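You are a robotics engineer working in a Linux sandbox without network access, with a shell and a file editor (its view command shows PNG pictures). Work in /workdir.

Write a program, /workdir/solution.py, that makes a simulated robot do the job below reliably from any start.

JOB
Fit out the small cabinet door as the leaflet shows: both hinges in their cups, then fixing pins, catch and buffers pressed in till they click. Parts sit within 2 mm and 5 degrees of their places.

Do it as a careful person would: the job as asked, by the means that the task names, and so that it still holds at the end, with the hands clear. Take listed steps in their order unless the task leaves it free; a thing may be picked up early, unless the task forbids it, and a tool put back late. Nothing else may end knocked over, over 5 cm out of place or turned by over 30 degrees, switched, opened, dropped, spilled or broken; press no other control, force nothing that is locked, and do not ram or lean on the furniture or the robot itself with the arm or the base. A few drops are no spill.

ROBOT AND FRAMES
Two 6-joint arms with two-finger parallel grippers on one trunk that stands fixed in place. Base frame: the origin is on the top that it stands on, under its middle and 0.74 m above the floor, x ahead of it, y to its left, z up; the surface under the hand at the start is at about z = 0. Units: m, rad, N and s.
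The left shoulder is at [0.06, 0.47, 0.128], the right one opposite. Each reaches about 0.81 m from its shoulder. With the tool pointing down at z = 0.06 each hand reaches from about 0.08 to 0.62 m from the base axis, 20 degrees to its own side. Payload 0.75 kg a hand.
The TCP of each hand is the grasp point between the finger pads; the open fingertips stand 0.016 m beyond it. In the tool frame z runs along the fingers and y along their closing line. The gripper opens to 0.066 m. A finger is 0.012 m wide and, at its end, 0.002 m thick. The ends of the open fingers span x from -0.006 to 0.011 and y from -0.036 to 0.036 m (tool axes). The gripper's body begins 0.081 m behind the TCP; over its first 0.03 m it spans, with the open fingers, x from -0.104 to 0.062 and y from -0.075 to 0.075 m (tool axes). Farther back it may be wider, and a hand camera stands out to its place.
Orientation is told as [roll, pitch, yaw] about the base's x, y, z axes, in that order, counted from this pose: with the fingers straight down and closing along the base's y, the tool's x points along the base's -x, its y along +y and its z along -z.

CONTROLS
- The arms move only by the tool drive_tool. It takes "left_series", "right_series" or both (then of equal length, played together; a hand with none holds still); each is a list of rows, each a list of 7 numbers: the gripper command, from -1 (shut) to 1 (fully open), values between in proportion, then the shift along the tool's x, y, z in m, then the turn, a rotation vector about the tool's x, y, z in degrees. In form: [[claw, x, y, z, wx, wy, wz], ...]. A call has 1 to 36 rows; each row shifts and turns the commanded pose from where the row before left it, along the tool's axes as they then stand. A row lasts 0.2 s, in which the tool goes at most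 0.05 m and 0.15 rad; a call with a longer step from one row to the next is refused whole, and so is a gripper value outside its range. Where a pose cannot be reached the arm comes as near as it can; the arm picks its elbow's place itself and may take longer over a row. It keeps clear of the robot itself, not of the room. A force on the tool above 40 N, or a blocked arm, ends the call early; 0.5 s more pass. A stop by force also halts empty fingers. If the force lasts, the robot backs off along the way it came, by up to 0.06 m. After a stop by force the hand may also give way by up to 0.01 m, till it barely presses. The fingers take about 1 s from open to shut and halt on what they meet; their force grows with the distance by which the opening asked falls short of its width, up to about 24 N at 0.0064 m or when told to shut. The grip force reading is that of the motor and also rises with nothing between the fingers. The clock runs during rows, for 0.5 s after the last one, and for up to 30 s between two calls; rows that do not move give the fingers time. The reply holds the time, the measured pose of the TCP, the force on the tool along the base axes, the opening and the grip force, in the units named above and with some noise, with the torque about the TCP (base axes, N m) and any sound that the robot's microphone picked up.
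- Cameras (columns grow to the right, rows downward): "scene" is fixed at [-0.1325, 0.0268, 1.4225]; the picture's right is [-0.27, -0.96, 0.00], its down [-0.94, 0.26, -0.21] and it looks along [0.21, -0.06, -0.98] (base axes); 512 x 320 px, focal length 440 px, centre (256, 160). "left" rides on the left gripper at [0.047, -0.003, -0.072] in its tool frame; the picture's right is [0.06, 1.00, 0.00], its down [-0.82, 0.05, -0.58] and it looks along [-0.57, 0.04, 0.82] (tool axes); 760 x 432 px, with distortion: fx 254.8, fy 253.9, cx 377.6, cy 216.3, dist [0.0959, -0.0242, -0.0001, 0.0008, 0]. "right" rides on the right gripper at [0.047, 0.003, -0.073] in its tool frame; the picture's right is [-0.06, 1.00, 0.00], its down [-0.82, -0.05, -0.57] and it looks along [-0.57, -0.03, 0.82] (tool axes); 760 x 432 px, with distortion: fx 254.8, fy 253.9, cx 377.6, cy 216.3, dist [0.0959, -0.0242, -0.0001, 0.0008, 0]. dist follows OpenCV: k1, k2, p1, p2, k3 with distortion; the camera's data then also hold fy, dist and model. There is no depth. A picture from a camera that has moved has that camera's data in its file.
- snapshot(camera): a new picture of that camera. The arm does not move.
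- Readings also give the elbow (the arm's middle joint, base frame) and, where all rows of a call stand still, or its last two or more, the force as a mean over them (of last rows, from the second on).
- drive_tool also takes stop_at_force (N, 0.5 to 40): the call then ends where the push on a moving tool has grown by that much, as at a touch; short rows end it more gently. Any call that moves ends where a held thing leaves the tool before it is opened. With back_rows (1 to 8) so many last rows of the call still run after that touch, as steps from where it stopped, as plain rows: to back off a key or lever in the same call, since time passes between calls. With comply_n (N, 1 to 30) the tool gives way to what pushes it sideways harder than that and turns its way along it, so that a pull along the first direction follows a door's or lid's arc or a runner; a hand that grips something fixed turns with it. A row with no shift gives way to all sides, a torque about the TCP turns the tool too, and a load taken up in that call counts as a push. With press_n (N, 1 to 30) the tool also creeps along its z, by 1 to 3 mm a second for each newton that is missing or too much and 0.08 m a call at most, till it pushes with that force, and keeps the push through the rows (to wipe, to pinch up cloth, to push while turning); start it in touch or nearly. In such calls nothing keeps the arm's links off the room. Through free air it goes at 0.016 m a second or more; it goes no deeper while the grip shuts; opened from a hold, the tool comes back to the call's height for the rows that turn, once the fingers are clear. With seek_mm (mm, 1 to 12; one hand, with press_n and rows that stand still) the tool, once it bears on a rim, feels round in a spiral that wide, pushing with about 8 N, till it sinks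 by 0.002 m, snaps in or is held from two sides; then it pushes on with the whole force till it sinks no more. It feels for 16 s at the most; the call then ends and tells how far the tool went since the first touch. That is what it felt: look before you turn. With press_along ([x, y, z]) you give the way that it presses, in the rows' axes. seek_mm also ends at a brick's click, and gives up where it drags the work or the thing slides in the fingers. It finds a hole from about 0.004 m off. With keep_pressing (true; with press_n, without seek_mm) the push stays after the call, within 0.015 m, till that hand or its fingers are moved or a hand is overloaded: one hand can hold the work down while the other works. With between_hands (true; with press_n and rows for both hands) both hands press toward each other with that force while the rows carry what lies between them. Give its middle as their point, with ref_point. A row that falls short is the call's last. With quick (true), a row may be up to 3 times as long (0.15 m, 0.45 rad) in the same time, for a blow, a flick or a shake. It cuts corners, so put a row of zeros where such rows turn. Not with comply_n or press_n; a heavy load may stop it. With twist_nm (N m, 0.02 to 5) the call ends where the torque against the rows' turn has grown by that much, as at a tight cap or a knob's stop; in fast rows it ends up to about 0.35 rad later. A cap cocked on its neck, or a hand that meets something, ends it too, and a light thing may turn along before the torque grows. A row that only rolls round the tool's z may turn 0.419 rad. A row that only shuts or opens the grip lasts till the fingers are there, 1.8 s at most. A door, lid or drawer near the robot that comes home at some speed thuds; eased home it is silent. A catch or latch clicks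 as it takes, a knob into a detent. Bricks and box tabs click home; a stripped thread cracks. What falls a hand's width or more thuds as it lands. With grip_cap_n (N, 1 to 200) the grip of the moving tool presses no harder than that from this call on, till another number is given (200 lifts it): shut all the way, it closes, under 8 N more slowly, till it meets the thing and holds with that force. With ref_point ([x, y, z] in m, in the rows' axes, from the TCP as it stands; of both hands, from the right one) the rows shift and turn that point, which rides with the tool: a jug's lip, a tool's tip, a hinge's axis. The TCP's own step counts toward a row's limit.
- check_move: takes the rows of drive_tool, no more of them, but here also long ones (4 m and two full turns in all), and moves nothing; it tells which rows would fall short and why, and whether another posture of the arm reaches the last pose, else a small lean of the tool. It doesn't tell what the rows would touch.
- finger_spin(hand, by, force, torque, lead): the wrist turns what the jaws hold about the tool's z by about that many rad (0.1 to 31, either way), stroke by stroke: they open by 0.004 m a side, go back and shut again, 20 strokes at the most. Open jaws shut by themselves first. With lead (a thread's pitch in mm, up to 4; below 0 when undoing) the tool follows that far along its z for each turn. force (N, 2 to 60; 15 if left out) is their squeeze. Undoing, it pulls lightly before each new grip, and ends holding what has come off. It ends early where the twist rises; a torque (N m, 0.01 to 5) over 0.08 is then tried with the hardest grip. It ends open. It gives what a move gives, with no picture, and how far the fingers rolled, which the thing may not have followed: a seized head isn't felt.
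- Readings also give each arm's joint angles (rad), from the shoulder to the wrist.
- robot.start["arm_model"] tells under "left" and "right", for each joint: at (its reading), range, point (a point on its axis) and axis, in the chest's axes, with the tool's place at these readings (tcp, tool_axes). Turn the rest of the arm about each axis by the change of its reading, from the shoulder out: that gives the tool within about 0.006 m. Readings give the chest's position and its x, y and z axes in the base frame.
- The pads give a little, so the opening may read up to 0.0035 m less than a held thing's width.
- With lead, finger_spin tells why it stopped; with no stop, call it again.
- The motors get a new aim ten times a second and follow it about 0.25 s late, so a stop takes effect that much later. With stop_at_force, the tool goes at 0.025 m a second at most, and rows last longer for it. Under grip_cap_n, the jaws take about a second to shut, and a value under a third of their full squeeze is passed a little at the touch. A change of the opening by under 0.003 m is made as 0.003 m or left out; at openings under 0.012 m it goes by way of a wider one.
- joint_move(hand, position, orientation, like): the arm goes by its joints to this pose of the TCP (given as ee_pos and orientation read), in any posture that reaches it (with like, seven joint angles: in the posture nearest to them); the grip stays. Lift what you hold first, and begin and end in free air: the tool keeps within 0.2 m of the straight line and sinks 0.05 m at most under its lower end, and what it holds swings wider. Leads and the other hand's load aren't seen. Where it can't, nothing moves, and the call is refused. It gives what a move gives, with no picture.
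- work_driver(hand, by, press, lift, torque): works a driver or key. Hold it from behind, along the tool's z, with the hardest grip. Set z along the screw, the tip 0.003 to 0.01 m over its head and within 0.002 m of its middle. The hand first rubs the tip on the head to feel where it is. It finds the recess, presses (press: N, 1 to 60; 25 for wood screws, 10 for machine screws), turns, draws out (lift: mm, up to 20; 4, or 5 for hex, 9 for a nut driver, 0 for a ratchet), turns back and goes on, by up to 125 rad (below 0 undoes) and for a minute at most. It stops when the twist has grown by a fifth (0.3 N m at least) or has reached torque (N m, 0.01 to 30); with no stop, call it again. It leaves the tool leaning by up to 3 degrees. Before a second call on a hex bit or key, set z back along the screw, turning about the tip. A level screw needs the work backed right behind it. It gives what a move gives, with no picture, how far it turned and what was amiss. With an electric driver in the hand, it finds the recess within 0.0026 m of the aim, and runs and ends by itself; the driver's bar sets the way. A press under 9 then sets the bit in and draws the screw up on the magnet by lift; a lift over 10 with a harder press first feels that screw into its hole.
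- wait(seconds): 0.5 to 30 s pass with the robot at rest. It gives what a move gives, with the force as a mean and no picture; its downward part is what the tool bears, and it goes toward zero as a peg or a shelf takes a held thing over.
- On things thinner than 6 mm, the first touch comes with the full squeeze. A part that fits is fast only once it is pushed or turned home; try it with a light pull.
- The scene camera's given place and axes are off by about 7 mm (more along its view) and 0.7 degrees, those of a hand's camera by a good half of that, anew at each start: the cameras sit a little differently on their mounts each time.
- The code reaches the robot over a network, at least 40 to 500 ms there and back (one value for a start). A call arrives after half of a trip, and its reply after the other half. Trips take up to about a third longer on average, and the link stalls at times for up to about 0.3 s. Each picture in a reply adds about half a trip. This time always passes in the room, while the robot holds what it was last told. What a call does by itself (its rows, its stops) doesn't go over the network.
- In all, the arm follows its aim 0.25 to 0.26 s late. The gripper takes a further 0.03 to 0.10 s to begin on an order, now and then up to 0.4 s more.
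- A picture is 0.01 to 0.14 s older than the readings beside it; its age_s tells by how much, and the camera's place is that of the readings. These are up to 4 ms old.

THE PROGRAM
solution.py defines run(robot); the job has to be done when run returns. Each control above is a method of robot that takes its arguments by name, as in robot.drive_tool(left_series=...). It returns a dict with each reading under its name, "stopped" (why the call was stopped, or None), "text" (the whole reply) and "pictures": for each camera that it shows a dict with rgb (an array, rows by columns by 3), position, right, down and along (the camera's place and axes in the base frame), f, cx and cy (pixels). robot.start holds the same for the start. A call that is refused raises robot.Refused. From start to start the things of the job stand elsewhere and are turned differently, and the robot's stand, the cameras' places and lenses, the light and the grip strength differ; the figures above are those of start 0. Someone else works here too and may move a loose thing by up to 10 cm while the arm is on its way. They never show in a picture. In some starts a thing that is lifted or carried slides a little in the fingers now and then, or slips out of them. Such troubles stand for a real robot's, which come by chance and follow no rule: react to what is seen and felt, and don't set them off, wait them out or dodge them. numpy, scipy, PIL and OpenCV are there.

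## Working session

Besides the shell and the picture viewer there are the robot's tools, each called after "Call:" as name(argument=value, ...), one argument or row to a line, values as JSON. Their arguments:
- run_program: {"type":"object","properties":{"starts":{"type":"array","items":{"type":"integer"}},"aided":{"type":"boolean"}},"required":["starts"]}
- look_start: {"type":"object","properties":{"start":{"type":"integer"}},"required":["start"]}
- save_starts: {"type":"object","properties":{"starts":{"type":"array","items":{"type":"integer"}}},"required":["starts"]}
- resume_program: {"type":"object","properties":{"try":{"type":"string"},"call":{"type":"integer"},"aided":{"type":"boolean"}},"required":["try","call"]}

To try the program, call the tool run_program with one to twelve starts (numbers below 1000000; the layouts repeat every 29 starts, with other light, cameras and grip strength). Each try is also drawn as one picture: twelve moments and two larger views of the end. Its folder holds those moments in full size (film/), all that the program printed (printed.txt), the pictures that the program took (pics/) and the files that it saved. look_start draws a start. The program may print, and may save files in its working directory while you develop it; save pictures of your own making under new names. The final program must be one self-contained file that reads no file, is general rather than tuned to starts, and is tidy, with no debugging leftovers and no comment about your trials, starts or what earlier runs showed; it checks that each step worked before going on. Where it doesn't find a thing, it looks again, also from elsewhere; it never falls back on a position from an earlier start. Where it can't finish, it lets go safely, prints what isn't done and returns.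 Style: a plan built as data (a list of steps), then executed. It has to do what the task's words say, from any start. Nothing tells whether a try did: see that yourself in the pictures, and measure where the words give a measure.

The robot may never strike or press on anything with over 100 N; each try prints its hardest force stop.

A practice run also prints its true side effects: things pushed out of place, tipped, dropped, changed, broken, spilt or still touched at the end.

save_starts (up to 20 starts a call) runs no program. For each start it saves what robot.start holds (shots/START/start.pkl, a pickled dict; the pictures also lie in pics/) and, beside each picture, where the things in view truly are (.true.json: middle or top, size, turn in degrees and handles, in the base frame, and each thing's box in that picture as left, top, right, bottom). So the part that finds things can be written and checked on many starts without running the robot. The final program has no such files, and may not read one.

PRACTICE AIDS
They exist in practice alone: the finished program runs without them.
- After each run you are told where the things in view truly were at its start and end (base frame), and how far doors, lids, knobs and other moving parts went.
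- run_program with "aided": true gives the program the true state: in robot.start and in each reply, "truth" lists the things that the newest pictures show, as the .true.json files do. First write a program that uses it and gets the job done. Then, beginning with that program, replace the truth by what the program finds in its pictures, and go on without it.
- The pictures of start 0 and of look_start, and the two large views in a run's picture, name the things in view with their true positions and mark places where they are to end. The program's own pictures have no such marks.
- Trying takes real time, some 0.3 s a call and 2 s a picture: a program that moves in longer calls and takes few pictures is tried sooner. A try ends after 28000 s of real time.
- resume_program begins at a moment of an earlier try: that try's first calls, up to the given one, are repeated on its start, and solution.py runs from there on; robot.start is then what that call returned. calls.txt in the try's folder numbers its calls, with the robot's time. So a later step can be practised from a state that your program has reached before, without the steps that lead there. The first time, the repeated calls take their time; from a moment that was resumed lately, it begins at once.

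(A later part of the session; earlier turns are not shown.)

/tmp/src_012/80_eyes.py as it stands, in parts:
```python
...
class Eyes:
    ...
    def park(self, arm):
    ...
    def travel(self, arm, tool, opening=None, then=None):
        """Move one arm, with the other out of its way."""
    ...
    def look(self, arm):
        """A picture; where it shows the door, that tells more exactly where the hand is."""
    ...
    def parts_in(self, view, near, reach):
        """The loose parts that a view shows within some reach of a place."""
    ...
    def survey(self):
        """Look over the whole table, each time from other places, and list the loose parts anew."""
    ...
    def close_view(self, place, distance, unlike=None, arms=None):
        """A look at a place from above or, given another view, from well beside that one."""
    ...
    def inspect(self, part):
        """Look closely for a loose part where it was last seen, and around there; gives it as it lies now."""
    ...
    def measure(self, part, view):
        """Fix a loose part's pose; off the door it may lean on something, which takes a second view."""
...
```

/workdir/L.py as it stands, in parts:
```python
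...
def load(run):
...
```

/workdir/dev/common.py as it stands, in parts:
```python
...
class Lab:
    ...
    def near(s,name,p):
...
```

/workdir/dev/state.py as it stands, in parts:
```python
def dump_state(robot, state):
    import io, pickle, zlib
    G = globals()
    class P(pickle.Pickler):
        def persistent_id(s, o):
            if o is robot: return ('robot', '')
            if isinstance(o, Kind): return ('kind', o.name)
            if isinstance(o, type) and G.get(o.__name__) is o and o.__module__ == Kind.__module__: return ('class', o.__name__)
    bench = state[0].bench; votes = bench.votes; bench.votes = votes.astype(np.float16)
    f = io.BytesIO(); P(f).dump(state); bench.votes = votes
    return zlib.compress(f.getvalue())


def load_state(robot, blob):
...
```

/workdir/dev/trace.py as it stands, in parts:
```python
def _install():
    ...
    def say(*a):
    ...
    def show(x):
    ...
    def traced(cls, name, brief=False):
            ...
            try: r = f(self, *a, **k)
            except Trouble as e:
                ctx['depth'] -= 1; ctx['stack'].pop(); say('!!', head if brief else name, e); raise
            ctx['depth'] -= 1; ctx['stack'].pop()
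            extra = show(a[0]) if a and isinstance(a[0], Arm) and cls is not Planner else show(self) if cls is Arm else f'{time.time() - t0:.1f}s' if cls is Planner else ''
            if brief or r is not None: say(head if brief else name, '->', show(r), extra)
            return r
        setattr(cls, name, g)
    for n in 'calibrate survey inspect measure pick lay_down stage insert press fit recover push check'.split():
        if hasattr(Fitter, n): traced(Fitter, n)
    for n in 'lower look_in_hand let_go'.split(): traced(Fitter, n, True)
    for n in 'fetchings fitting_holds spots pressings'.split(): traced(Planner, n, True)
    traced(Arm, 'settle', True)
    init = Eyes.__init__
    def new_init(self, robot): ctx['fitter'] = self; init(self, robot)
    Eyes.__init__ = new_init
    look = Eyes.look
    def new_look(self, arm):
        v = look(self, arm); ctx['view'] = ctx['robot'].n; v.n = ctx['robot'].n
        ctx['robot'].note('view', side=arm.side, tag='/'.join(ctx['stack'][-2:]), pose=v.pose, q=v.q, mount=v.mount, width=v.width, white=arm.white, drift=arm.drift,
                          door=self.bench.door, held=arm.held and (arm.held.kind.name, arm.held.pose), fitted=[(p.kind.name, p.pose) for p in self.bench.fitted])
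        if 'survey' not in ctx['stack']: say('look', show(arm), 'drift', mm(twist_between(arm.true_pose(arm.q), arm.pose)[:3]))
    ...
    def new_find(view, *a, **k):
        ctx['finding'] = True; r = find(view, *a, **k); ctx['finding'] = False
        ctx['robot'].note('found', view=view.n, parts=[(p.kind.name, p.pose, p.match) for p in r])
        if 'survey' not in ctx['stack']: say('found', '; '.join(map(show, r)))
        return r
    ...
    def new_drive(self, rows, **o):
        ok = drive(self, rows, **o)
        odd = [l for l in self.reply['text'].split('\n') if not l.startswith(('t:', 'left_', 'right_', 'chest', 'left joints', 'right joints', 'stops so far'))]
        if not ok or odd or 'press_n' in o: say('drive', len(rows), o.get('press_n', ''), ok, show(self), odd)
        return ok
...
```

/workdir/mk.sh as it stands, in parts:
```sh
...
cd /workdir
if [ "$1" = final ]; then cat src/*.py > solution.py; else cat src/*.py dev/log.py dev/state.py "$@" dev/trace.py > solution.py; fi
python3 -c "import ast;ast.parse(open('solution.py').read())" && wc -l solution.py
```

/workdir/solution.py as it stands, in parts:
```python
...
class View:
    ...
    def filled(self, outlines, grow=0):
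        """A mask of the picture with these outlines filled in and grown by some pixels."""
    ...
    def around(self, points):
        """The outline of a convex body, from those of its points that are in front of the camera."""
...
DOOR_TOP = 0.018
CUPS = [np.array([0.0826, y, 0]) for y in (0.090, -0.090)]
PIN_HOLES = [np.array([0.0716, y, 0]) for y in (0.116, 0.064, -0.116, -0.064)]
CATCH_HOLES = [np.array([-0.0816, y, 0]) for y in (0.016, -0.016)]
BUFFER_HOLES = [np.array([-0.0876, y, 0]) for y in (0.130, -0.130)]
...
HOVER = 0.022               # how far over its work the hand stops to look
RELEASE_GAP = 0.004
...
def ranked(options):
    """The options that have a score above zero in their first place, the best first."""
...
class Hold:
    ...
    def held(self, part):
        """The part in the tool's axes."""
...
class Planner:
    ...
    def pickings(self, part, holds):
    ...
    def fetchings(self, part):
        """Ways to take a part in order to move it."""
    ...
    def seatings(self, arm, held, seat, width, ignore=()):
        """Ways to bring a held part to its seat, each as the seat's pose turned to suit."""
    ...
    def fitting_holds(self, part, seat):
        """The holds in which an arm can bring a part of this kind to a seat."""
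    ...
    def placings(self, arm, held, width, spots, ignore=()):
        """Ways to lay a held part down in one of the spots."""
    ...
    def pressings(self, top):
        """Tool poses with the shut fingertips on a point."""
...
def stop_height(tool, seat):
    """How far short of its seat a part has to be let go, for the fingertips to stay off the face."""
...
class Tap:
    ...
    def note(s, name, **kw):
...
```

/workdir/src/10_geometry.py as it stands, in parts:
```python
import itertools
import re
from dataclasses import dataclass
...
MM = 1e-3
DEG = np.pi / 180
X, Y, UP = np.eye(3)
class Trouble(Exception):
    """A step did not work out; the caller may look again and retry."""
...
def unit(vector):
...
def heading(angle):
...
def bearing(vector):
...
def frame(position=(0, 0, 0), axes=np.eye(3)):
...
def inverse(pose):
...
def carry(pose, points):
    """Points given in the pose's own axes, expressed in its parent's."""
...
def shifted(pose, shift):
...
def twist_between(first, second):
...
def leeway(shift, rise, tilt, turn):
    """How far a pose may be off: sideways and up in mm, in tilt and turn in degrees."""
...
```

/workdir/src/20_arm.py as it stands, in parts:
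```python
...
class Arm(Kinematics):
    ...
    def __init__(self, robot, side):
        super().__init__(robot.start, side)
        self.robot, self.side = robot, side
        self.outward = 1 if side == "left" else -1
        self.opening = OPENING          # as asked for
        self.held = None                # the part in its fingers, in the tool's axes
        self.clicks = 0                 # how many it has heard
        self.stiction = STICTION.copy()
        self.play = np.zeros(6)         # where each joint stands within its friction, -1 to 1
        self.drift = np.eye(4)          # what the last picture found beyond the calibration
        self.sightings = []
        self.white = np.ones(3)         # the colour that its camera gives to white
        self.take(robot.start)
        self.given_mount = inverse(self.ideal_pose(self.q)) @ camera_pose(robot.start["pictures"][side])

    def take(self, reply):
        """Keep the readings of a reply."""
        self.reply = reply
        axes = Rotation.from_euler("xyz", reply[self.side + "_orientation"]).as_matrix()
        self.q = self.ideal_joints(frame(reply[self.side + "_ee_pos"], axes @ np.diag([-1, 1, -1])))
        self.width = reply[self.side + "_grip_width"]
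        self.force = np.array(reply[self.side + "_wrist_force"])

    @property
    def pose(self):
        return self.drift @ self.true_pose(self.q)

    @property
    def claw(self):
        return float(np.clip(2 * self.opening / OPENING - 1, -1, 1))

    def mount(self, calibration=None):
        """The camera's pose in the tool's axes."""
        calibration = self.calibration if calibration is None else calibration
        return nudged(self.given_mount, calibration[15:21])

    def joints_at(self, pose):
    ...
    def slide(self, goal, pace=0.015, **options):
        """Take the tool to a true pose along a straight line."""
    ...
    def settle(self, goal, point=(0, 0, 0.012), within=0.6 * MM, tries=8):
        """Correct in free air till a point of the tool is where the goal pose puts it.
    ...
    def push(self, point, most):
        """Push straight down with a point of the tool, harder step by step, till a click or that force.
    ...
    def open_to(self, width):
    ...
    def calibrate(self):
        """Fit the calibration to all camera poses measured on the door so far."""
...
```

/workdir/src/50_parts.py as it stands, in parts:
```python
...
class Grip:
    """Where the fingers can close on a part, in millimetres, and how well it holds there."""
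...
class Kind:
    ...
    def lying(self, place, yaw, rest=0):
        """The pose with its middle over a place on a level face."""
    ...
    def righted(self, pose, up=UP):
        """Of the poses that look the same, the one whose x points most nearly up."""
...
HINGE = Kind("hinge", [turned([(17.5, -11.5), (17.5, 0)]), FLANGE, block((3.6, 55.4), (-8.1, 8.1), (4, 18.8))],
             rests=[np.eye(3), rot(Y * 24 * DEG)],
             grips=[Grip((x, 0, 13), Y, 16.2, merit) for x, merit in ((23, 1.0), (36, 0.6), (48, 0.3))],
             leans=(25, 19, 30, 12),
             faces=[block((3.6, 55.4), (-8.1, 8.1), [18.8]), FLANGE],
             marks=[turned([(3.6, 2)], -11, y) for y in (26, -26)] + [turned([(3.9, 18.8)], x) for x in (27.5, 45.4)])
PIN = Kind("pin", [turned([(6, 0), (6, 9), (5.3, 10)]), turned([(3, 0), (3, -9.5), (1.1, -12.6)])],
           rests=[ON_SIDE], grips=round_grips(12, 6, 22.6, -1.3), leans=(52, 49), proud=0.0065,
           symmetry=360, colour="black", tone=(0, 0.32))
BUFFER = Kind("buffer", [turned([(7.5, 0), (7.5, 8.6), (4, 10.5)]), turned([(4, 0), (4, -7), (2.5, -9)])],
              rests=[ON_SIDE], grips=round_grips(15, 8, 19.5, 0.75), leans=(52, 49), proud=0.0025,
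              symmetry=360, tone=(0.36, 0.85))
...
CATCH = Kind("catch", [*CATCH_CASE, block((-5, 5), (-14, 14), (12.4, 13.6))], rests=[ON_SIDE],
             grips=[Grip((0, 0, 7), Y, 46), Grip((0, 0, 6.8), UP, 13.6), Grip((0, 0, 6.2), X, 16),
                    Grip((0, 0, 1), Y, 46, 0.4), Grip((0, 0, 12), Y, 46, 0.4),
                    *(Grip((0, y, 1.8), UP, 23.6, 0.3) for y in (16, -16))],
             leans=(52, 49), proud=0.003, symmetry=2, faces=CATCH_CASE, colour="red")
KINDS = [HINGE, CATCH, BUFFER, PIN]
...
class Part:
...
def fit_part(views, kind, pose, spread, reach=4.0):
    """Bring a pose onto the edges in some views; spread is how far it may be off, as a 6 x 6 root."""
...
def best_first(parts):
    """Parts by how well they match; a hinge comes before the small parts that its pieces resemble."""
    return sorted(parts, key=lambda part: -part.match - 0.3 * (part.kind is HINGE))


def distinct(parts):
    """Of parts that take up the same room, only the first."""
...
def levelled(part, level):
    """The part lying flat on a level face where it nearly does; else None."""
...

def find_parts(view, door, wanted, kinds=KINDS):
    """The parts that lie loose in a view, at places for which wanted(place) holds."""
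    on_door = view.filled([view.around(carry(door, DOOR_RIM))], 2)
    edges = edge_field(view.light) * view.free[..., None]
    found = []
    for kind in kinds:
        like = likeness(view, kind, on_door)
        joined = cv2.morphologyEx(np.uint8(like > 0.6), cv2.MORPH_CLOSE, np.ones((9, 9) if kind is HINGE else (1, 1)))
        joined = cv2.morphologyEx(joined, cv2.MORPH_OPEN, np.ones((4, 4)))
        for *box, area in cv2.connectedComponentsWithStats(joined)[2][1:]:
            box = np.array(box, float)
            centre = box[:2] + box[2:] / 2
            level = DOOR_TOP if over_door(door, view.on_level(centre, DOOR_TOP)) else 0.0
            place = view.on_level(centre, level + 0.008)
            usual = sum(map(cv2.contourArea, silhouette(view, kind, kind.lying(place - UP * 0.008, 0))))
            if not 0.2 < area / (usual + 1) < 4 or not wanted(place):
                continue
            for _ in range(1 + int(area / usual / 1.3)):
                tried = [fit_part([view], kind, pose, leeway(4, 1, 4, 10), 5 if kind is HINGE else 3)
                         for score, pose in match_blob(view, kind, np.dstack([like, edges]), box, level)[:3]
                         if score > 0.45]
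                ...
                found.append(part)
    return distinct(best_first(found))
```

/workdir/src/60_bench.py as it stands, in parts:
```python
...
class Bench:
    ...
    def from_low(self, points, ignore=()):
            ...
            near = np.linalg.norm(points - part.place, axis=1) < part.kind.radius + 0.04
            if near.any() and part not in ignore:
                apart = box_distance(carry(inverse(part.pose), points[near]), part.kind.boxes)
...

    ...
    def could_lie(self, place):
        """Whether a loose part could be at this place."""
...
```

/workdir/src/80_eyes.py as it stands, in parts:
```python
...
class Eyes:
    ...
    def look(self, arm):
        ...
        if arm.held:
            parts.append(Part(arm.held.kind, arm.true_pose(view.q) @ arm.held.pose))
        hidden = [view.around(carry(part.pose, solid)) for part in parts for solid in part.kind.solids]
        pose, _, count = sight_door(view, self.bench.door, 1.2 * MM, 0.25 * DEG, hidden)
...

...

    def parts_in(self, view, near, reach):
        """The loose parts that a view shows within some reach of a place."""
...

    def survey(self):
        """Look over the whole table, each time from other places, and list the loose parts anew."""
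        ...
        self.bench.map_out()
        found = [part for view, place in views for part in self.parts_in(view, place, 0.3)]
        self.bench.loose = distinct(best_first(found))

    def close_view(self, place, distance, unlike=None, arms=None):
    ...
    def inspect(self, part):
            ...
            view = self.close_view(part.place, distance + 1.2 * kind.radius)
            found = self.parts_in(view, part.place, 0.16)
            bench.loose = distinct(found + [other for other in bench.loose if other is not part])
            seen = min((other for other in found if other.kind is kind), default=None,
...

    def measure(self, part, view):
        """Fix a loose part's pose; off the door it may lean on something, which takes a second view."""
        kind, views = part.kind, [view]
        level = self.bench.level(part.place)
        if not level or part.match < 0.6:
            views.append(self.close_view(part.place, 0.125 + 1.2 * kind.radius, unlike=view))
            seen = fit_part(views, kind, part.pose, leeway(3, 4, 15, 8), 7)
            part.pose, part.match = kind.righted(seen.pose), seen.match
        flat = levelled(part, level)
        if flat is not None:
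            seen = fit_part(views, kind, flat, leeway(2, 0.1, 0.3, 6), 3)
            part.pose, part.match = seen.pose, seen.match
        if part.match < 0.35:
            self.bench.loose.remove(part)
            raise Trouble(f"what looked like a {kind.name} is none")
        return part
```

```bash
cd /workdir && cat > ed.py <<'E'
def sub(f,a,b,n=1):
    f='/workdir/src/'+f if not f.startswith(('dev','/')) else f
    s=open(f).read(); assert s.count(a)>=1,(f,a); open(f,'w').write(s.replace(a,b) if n==0 else s.replace(a,b,n))
def between(f,a,b,new):
    """replace from the start of a up to (not including) b"""
    f='/workdir/src/'+f if not f.startswith(('dev','/')) else f
    s=open(f).read(); i=s.index(a); j=s.index(b,i+1) if b else len(s); open(f,'w').write(s[:i]+new+s[j:])
E
python3 - <<'E'
from ed import *
f='50_parts.py'
sub(f,"""             grips=[Grip((x, 0, 13), Y, 16.2, merit) for x, merit in ((23, 1.0), (36, 0.6), (48, 0.3))],
""","""             grips=[*(Grip((x, 0, 13), Y, 16.2, merit) for x, merit in ((23, 1.0), (36, 0.6), (48, 0.3))),
                    *(Grip((-11.1, y, 1), X, 18, 0.25) for y in (28, -28))],
""")
sub(f,'''    @property
    def bottom(self):''','''    @property
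    def bodies(self):
        return [carry(self.pose, solid) for solid in self.kind.solids]

    @property
    def bottom(self):''')
sub(f,"def find_parts(view, door, wanted, kinds=KINDS):","def find_parts(view, door, wanted, kinds):")
f='60_bench.py'
sub(f,"if near.any() and part not in ignore:","if near.any() and part.match > 0.5 and part not in ignore:")
f='80_eyes.py'
sub(f,"hidden = [view.around(carry(part.pose, solid)) for part in parts for solid in part.kind.solids]","hidden = [view.around(body) for part in parts for body in part.bodies]")
between(f,"    def parts_in(","    def survey(",'''    def parts_in(self, sights, reach):
        """The loose parts in some views, each within some reach of the place that it was taken of."""
        def search(view, near, kinds, known):
            def wanted(place):
                return (np.linalg.norm(place - near) < reach and unit(place - view.pose[:3, 3])[2] < -0.55
                        and self.bench.could_lie(place))

            view = copy.copy(view)
            bodies = self.bench.bodies() + [body for part in self.bench.fitted + known for body in part.bodies]
            view.free = view.free * (1 - view.filled([view.around(body) for body in bodies], 2))
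            return find_parts(view, self.bench.door, wanted, kinds)

        hinges = distinct(best_first([part for sight in sights for part in search(*sight, [HINGE], [])]))
        return distinct(hinges + best_first([part for sight in sights
                                             for part in search(*sight, [CATCH, BUFFER, PIN], hinges)]))

''')
sub(f,"""        found = [part for view, place in views for part in self.parts_in(view, place, 0.3)]
        self.bench.loose = distinct(best_first(found))
""","""        self.bench.loose = self.parts_in(views, 0.3)
""")
sub(f,"found = self.parts_in(view, part.place, 0.16)\n","""found = self.parts_in([(view, part.place)], 0.16)
""")
between(f,"    def measure(",None,'''    def measure(self, part, view):
        """Fix a loose part's pose; where it may lean or be tipped, that takes a second view."""
        kind, views = part.kind, [view]
        level = self.bench.level(part.place)
        if not level or part.match < 0.6 or kind is HINGE:
            views.append(self.close_view(part.place, 0.125 + 1.2 * kind.radius, unlike=view))
            guesses = [part.pose] + [kind.lying(part.place * [1, 1, 0] + UP * level, bearing(part.pose[:3, 0]), rest)
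                                     for rest in range(2 * (kind is HINGE))]
            seen = best_first([fit_part(views, kind, guess, leeway(3, 4, 15, 8), 7) for guess in guesses])[0]
            part.pose, part.match = kind.righted(seen.pose), seen.match
        flat = levelled(part, level)
        if flat is not None:
            seen = fit_part(views, kind, flat, leeway(2, 0.1, 0.3, 6), 3)
            part.pose, part.match = seen.pose, seen.match
        if part.match < 0.35:
            self.bench.loose.remove(part)
            raise Trouble(f"what looked like a {kind.name} is none")
        return part
''')
sub('50_parts.py','''    """Parts by how well they match; a hinge comes before the small parts that its pieces resemble."""
    return sorted(parts, key=lambda part: -part.match - 0.3 * (part.kind is HINGE))
''','''    return sorted(parts, key=lambda part: -part.match)
''')
sub('50_parts.py',"    return distinct(best_first(found))","    return found")
sub('10_geometry.py',"import itertools\n","import copy\nimport itertools\n")
E
cat > src/90_work.py <<'E'


# ---------------------------------------------------------------- the work

FINGERTIP = np.array([3, 0, 16]) * MM
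FLANGE_MIDDLE = np.array([-11, 0, 2.5]) * MM
ATTEMPTS = 7


@dataclass(eq=False)
class Step:
    name: str
    kind: Kind
    seat: np.ndarray        # in the door's axes
    force: float            # the hardest push that it may get, N
    clicks: bool = True
    part: Part = None       # what has been set into its hole
    done: bool = False


def make_plan():
    """The leaflet's steps, in its order."""
    return ([Step(f"hinge {n}", HINGE, frame(cup), 7, clicks=False) for n, cup in enumerate(CUPS, 1)]
            + [Step(f"fixing pin {n}", PIN, frame(hole + UP * 0.0025), 26) for n, hole in enumerate(PIN_HOLES, 1)]
            + [Step("catch", CATCH, frame(np.mean(CATCH_HOLES, axis=0)), 30)]
            + [Step(f"buffer {n}", BUFFER, frame(hole), 28) for n, hole in enumerate(BUFFER_HOLES, 1)])


class Fitter(Eyes):
    """Carries out the steps."""

    def __init__(self, robot):
        super().__init__(robot)
        self.snags = []         # places at which a part could not be taken

    def snags_at(self, part):
        return sum(np.linalg.norm(place - part.place) < 0.015 for place in self.snags)

    def find(self, kind):
        """A loose part of this kind: one that is on the door already, else the clearest."""
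        if not any(part.kind is kind for part in self.bench.loose):
            self.survey()
        parts = [part for part in self.bench.loose if part.kind is kind]
        if not parts:
            raise Trouble(f"no loose {kind.name} is to be seen")
        return self.inspect(max(parts, key=lambda part: part.match + (self.bench.level(part.place) > 0)
                                - 0.2 * self.snags_at(part)))

    def lower(self, arm, goal, pace=0.004):
        """Go down to a pose with care; gives how far over it the hand has ended."""
        arm.slide(goal, pace, stop_at_force=22)
        self.check_grip(arm)
        return arm.pose[2, 3] - goal[2, 3]

    def rise(self, arm, height=0.03):
        goal = shifted(arm.pose, UP * height)
        arm.slide(goal, 0.008)
        if goal[2, 3] - arm.pose[2, 3] > 0.006:
            arm.slide(goal)
        self.check_grip(arm)

    def check_grip(self, arm):
        """Where the held part has gone from the fingers, it is to be looked for under them."""
        if arm.held and arm.width < 0.002:
            kind, place, arm.held = arm.held.kind, arm.pose[:3, 3] * [1, 1, 0], None
            self.bench.loose.append(Part(kind, kind.lying(place + UP * self.bench.level(place), 0), 1.0))
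            raise Trouble(f"the {kind.name} slipped out of the fingers")

    def pick(self, part, holds):
        """Take a part in the first of the holds that the arm gets to."""
        skipped = 3 * self.snags_at(part) % max(len(holds), 1)
        self.snags.append(part.place)
        for hold in (holds[skipped:] + holds[:skipped])[:40]:
            if self.travel(hold.arm, shifted(hold.tool(part), UP * HOVER), hold.opening, hold.tool(part)):
                break
        else:
            raise Trouble(f"no hand gets at the {part.kind.name}")
        arm = hold.arm
        doubt = leeway(1, 0.7, 1, 3) if self.bench.level(part.place) else leeway(2.5, 1, 2, 5)
        seen = fit_part([self.look(arm)], part.kind, part.pose, doubt, 8)
        if seen.match < 0.3:
            raise Trouble(f"the {part.kind.name} has moved")
        part.pose = seen.pose
        tool = hold.tool(part)
        arm.settle(shifted(tool, UP * (HOVER - 0.006)), within=1.0 * MM, tries=3)
        blocked = self.lower(arm, shifted(tool, UP * 0.004)) > 0.004
        if not blocked:
            arm.settle(shifted(tool, UP * 0.003), within=0.8 * MM, tries=3)
            blocked = self.lower(arm, tool) > 0.0015 and self.lower(arm, tool) > 0.0025
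        if blocked:
            raise Trouble(f"something keeps the fingers from the {part.kind.name}")
        if arm.force[2] > 5:
            arm.slide(shifted(arm.pose, UP * 0.0008))
        arm.open_to(0) or arm.open_to(0)
        if not -0.004 < arm.width - hold.grip.width * MM < 0.002:
            raise Trouble(f"the fingers did not close on the {part.kind.name} as they should")
        arm.held = hold.held(part)
        arm.held.pose = arm.grasp = shifted(arm.held.pose, (inverse(arm.pose) @ tool)[:3, 3] * [1, 0, 1])
        self.bench.loose.remove(part)
        self.snags = [place for place in self.snags if np.linalg.norm(place - part.place) > 0.03]
        self.rise(arm)
        return arm

    def look_in_hand(self, arm):
        """See where the hand is over the door, and how the part sits in its fingers."""
        view, kind = self.look(arm), arm.held.kind
        tool = view.pose @ inverse(view.mount)
        doubt = np.kron(np.eye(2), tool[:3, :3]) @ np.diag([2 * MM, 0.8 * MM, 2 * MM, 1 * DEG, 3 * DEG, 1 * DEG])
        seen = fit_part([view], kind, tool @ arm.grasp, doubt, 8)
        if seen.match > 0.25:
            arm.held.pose = inverse(tool) @ seen.pose
        return seen.match

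    def let_go(self, arm):
        """Open a little and rise; gives the part as it was left."""
        part = Part(arm.held.kind, arm.pose @ arm.held.pose, 1.0)
        arm.held = None
        arm.open_to(arm.width + 0.001 + 2 * RELEASE_GAP)
        self.rise(arm)
        return part

    def lay_down(self, arm, spots):
        """Lay the held part on the door, in the best of the spots that the arm gets to."""
        for _, spot in self.planner.placings(arm, arm.held, arm.width, spots)[:12]:
            tool = spot @ inverse(arm.held.pose)
            if self.travel(arm, shifted(tool, UP * HOVER), then=tool):
                break
        else:
            raise Trouble(f"the {arm.held.kind.name} cannot be laid on the door")
        self.check_grip(arm)
        self.look_in_hand(arm)
        tool = shifted(tool, UP * (DOOR_TOP - Part(arm.held.kind, tool @ arm.held.pose).bottom))
        for depth in (0, 0.002, 0.004):
            if self.lower(arm, shifted(tool, -UP * depth)) > 0.001 and arm.force[2] > 3:
                break
        arm.slide(shifted(arm.pose, UP * 0.0008))
        part = self.let_go(arm)
        self.bench.loose.append(part)
        return part

    def stage(self, part, fitting_holds):
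        """Move a part onto the door, turned so that a hand can take it to fit it."""
        spots = self.planner.spots(part, fitting_holds)
        options = [(0, None)]
        for score, hold in self.planner.fetchings(part)[:60]:
            handy = 0.3
            if score > max(option[0] for option in options):
                ways = self.planner.placings(hold.arm, hold.held(part), hold.grip.width * MM, spots, [part])
                handy = min(ways[0][0], 1) ** 0.5 if ways else 0
            options.append((score * handy, hold))
        return self.lay_down(self.pick(part, [hold for _, hold in ranked(options)]), spots)

    def insert(self, arm, seat):
        """Set the held part into its hole as far as it goes freely, and let go."""
        kind = arm.held.kind

        def tool(height):
            return shifted(goal, UP * height) @ inverse(arm.held.pose)

        for _, goal in self.planner.seatings(arm, arm.held, seat, arm.width)[:8]:
            if self.travel(arm, tool(kind.depth + 0.012), then=tool(0)):
                break
        else:
            raise Trouble(f"the {kind.name} cannot be brought to its place")
        self.check_grip(arm)
        for attempt in range(6):
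            aim = 0.0013 * heading(attempt * np.pi / 2) * (attempt > 1)
            for height in (0.004, 0.003):
                self.look_in_hand(arm)
                arm.settle(shifted(tool(kind.depth + height), aim), carry(arm.held.pose, -UP * kind.depth))
            end = max(kind.proud, stop_height(tool(0), goal))
            if (self.lower(arm, shifted(tool(max(end, kind.depth - 0.006)), aim), 0.002) < 0.003
                    and self.lower(arm, shifted(tool(end), aim), 0.002) < 0.003):
                return Part(kind, goal, self.let_go(arm).match)
            arm.slide(tool(kind.depth + 0.006), 0.004)
        raise Trouble(f"the {kind.name} does not find its hole")

    def set_in(self, step):
        """Find a part for the step, lay it right for the hand if need be, and set it into its hole."""
        seat = self.bench.door @ step.seat
        part = self.find(step.kind)
        holds = self.planner.fitting_holds(part, seat)
        for _ in range(3):
            ways = []
            if self.bench.level(part.place) and (part.pose[:3, :3] @ part.kind.rests[0][2])[2] > 0.98:
                ways = self.planner.pickings(part, [hold for _, hold in holds])
            ways = ranked((ease * dict(map(reversed, holds))[hold], hold) for ease, hold in ways if ease > 0.2)
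            if ways:
                return self.insert(self.pick(part, [hold for _, hold in ways]), seat)
            part = self.inspect(self.stage(part, holds))
        raise Trouble(f"the {step.kind.name} does not come to lie right")

    def press(self, step):
        """Push a part home with the shut fingertips; gives whether it clicked, and how far it stands out."""
        kind = step.kind
        top = carry(step.part.pose, FLANGE_MIDDLE if kind is HINGE else UP * kind.top)
        for _, arm, tool in self.planner.pressings(top + UP * kind.proud)[:12]:
            if self.travel(arm, shifted(tool, UP * 0.025), 0.0, tool):
                break
        else:
            raise Trouble(f"no hand gets over the {kind.name}")
        clicks = arm.clicks
        self.look(arm)
        arm.slide(shifted(tool, UP * 0.009))
        self.look(arm)
        for _ in range(3):
            if arm.settle(shifted(tool, UP * 0.005), FINGERTIP) < 0.0013:
                break
        self.lower(arm, shifted(tool, -UP * 0.001), 0.002)
        reached = arm.push(carry(inverse(tool), top + UP * kind.proud), step.force)
        self.rise(arm)
        return arm.clicks > clicks, reached[2] - top[2]

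    def check(self, step):
        """Look whether a part stands in its hole; if not, it counts as loose again."""
        part = step.part
        view = self.close_view(part.place, 0.125 + 1.2 * part.kind.radius)
        seen = fit_part([view], part.kind, shifted(part.pose, UP * part.kind.proud), leeway(1.5, 1, 2, 3), 6)
        off = twist_between(part.pose, seen.pose)
        if seen.match < 0.35 or np.linalg.norm(off[:2]) > 0.003 or part.kind is HINGE and abs(off[5]) > 4 * DEG:
            self.bench.fitted.remove(part)
            self.bench.loose.append(Part(part.kind, seen.pose, 1.0))
            step.part = None
            raise Trouble(f"the {part.kind.name} does not stand in its hole")

    def fit(self, step):
        if step.part is None:
            step.part = self.set_in(step)
            self.bench.fitted.append(step.part)
        clicked, left = self.press(step)
        if not clicked:
            self.check(step)
            if step.clicks or left > 0.003:
                raise Trouble(f"the {step.kind.name} has not gone home")
        step.done = True

    def recover(self):
        """Get each hand empty and up from the table."""
        for arm in self.arms:
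            try:
                if not arm.held and arm.opening == 0 and arm.width > 0.002:
                    arm.open_to(arm.width + 2 * RELEASE_GAP)
                self.check_grip(arm)
                if arm.pose[2, 3] < 0.07:
                    self.rise(arm)
                if arm.held:
                    self.lay_down(arm, self.planner.spots(arm.held, []))
            except Trouble as trouble:
                print(trouble)

    def work_through(self, plan):
        for step in plan:
            for _ in range(ATTEMPTS):
                if step.done:
                    break
                try:
                    self.fit(step)
                except Trouble as trouble:
                    print(f"{step.name}: {trouble}")
                    self.recover()
            if not step.done:
                return


def run(robot):
    fitter, plan = Fitter(robot), make_plan()
    fitter.calibrate()
    fitter.survey()
    fitter.work_through(plan)
    for arm in fitter.arms:
        fitter.park(arm)
    print("Not done:", ", ".join(step.name for step in plan if not step.done) or "nothing")
E
python3 - <<'E'
from ed import *
sub('20_arm.py',"""        self.held = None                # the part in its fingers, in the tool's axes
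""","""        self.held = None                # the part in its fingers, in the tool's axes
        self.grasp = None               # that part's pose when the fingers closed
""")
f='dev/trace.py'
sub(f,"fit recover push check'","fit recover check'")
sub(f,"    traced(Arm, 'settle', True)\n","""    traced(Arm, 'settle', True); traced(Arm, 'push', True)
    work = Fitter.work_through
    def new_work(self, plan): ctx['plan'] = plan; return work(self, plan)
    Fitter.work_through = new_work
    inner = Fitter.fit
    def saving_fit(self, step):
        if 'plan' in ctx: ctx['robot'].note('state', blob=dump_state(ctx['robot'], (self, ctx['plan'])), step=step.name)
        return inner(self, step)
    Fitter.fit = saving_fit
""")
sub(f,"""        ctx['finding'] = True; r = find(view, *a, **k); ctx['finding'] = False
        ctx['robot'].note('found', view=view.n, parts=[(p.kind.name, p.pose, p.match) for p in r])
        if 'survey' not in ctx['stack']: say""","""        ctx['finding'] = True; r = find(view, *a, **k); ctx['finding'] = False
        ctx['robot'].note('found', view=view.n, parts=[(p.kind.name, p.pose, p.match) for p in r])
        if 'survey' not in ctx['stack'] and r: say""")
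sub(f,"if not ok or odd or 'press_n' in o: say('drive', len(rows), o.get('press_n', ''), ok, show(self), odd)","if not ok or odd or ctx['stack'][-1:] == ['push']: say('drive', len(rows), ok, show(self), odd)")
sub(f,"'right joints', 'stops so far'))]","'right joints', 'stops so far')) and l]")
sub('dev/state.py',"    f = io.BytesIO(); P(f).dump(state); bench.votes = votes\n","""    replies = [a.reply for a in state[0].arms]
    for a in state[0].arms: a.reply = {'t': a.reply['t']}
    f = io.BytesIO(); P(f).dump(state); bench.votes = votes
    for a, r in zip(state[0].arms, replies): a.reply = r
""")
sub('dev/state.py',"zlib.compress(f.getvalue())","zlib.compress(f.getvalue(), 1)")
E
cat > dev/resume.py <<'E'


def experiment(robot):
    f, plan = load_state(robot, BLOB)
    f.work_through(plan[:LAST])
    for arm in f.arms: f.park(arm)
    print("Not done:", ", ".join(step.name for step in plan if not step.done) or "nothing")
E
cat > resume.py <<'E'
"""resume.py run call [steps]: builds solution.py to go on from the checkpoint at that call"""
from L import *
import sys,base64
L=load(sys.argv[1]); c=[(o['n'],kw) for n,kw,o in L if n=='note:state']; print([(n,kw['step']) for n,kw in c])
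kw=[kw for n,kw in c if n==int(sys.argv[2])][0]
open('dev/blob.py','w').write('\nimport base64\nLAST = %s\nBLOB = base64.b64decode(%r)\n'%(sys.argv[3] if len(sys.argv)>3 else 9,base64.b64encode(kw['blob']).decode()))
os.system('./mk.sh dev/blob.py dev/resume.py')
E
./mk.sh
```

```text
1858 solution.py
```

```bash
cd /workdir && ls && cat mk.sh && wc -l src/*.py dev/*.py && ./mk.sh && python3 -c "import ast;ast.parse(open('solution.py').read())"
```

```text
L.py
an1.py
an10.py
an11.py
an12.py
an13.py
an14.py
an15.py
an16.py
an17.py
an18.py
an19.py
an2.py
an20.py
an21.py
an22.py
an3.py
an4.py
an5.py
an6.py
an7.py
an8.py
an9.py
cal.pkl
dev
ed.py
fits.py
mapview.py
mk.sh
mont.py
old_state.py
pics
resume.py
runs
shots
show.py
solution.py
src
start0
truth.py
v
#!/bin/sh
# dev build: library + logging (+ optional files); "final" builds the plain program
cd /workdir
if [ "$1" = final ]; then cat src/*.py > solution.py; else cat src/*.py dev/log.py dev/state.py "$@" dev/trace.py > solution.py; fi
python3 -c "import ast;ast.parse(open('solution.py').read())" && wc -l solution.py
   109 src/10_geometry.py
   295 src/20_arm.py
   106 src/30_view.py
   102 src/40_door.py
   298 src/50_parts.py
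   161 src/60_bench.py
   157 src/70_plan.py
   201 src/80_eyes.py
   272 src/90_work.py
    45 dev/base.py
     3 dev/blob.py
    46 dev/common.py
    24 dev/e1.py
    23 dev/e2.py
    18 dev/e3.py
    56 dev/e4.py
    60 dev/e5.py
    28 dev/e6.py
    27 dev/e7.py
    26 dev/kin.py
    22 dev/log.py
     7 dev/resume.py
    27 dev/state.py
   108 dev/trace.py
    57 dev/vis0.py
  2278 total
1858 solution.py
```

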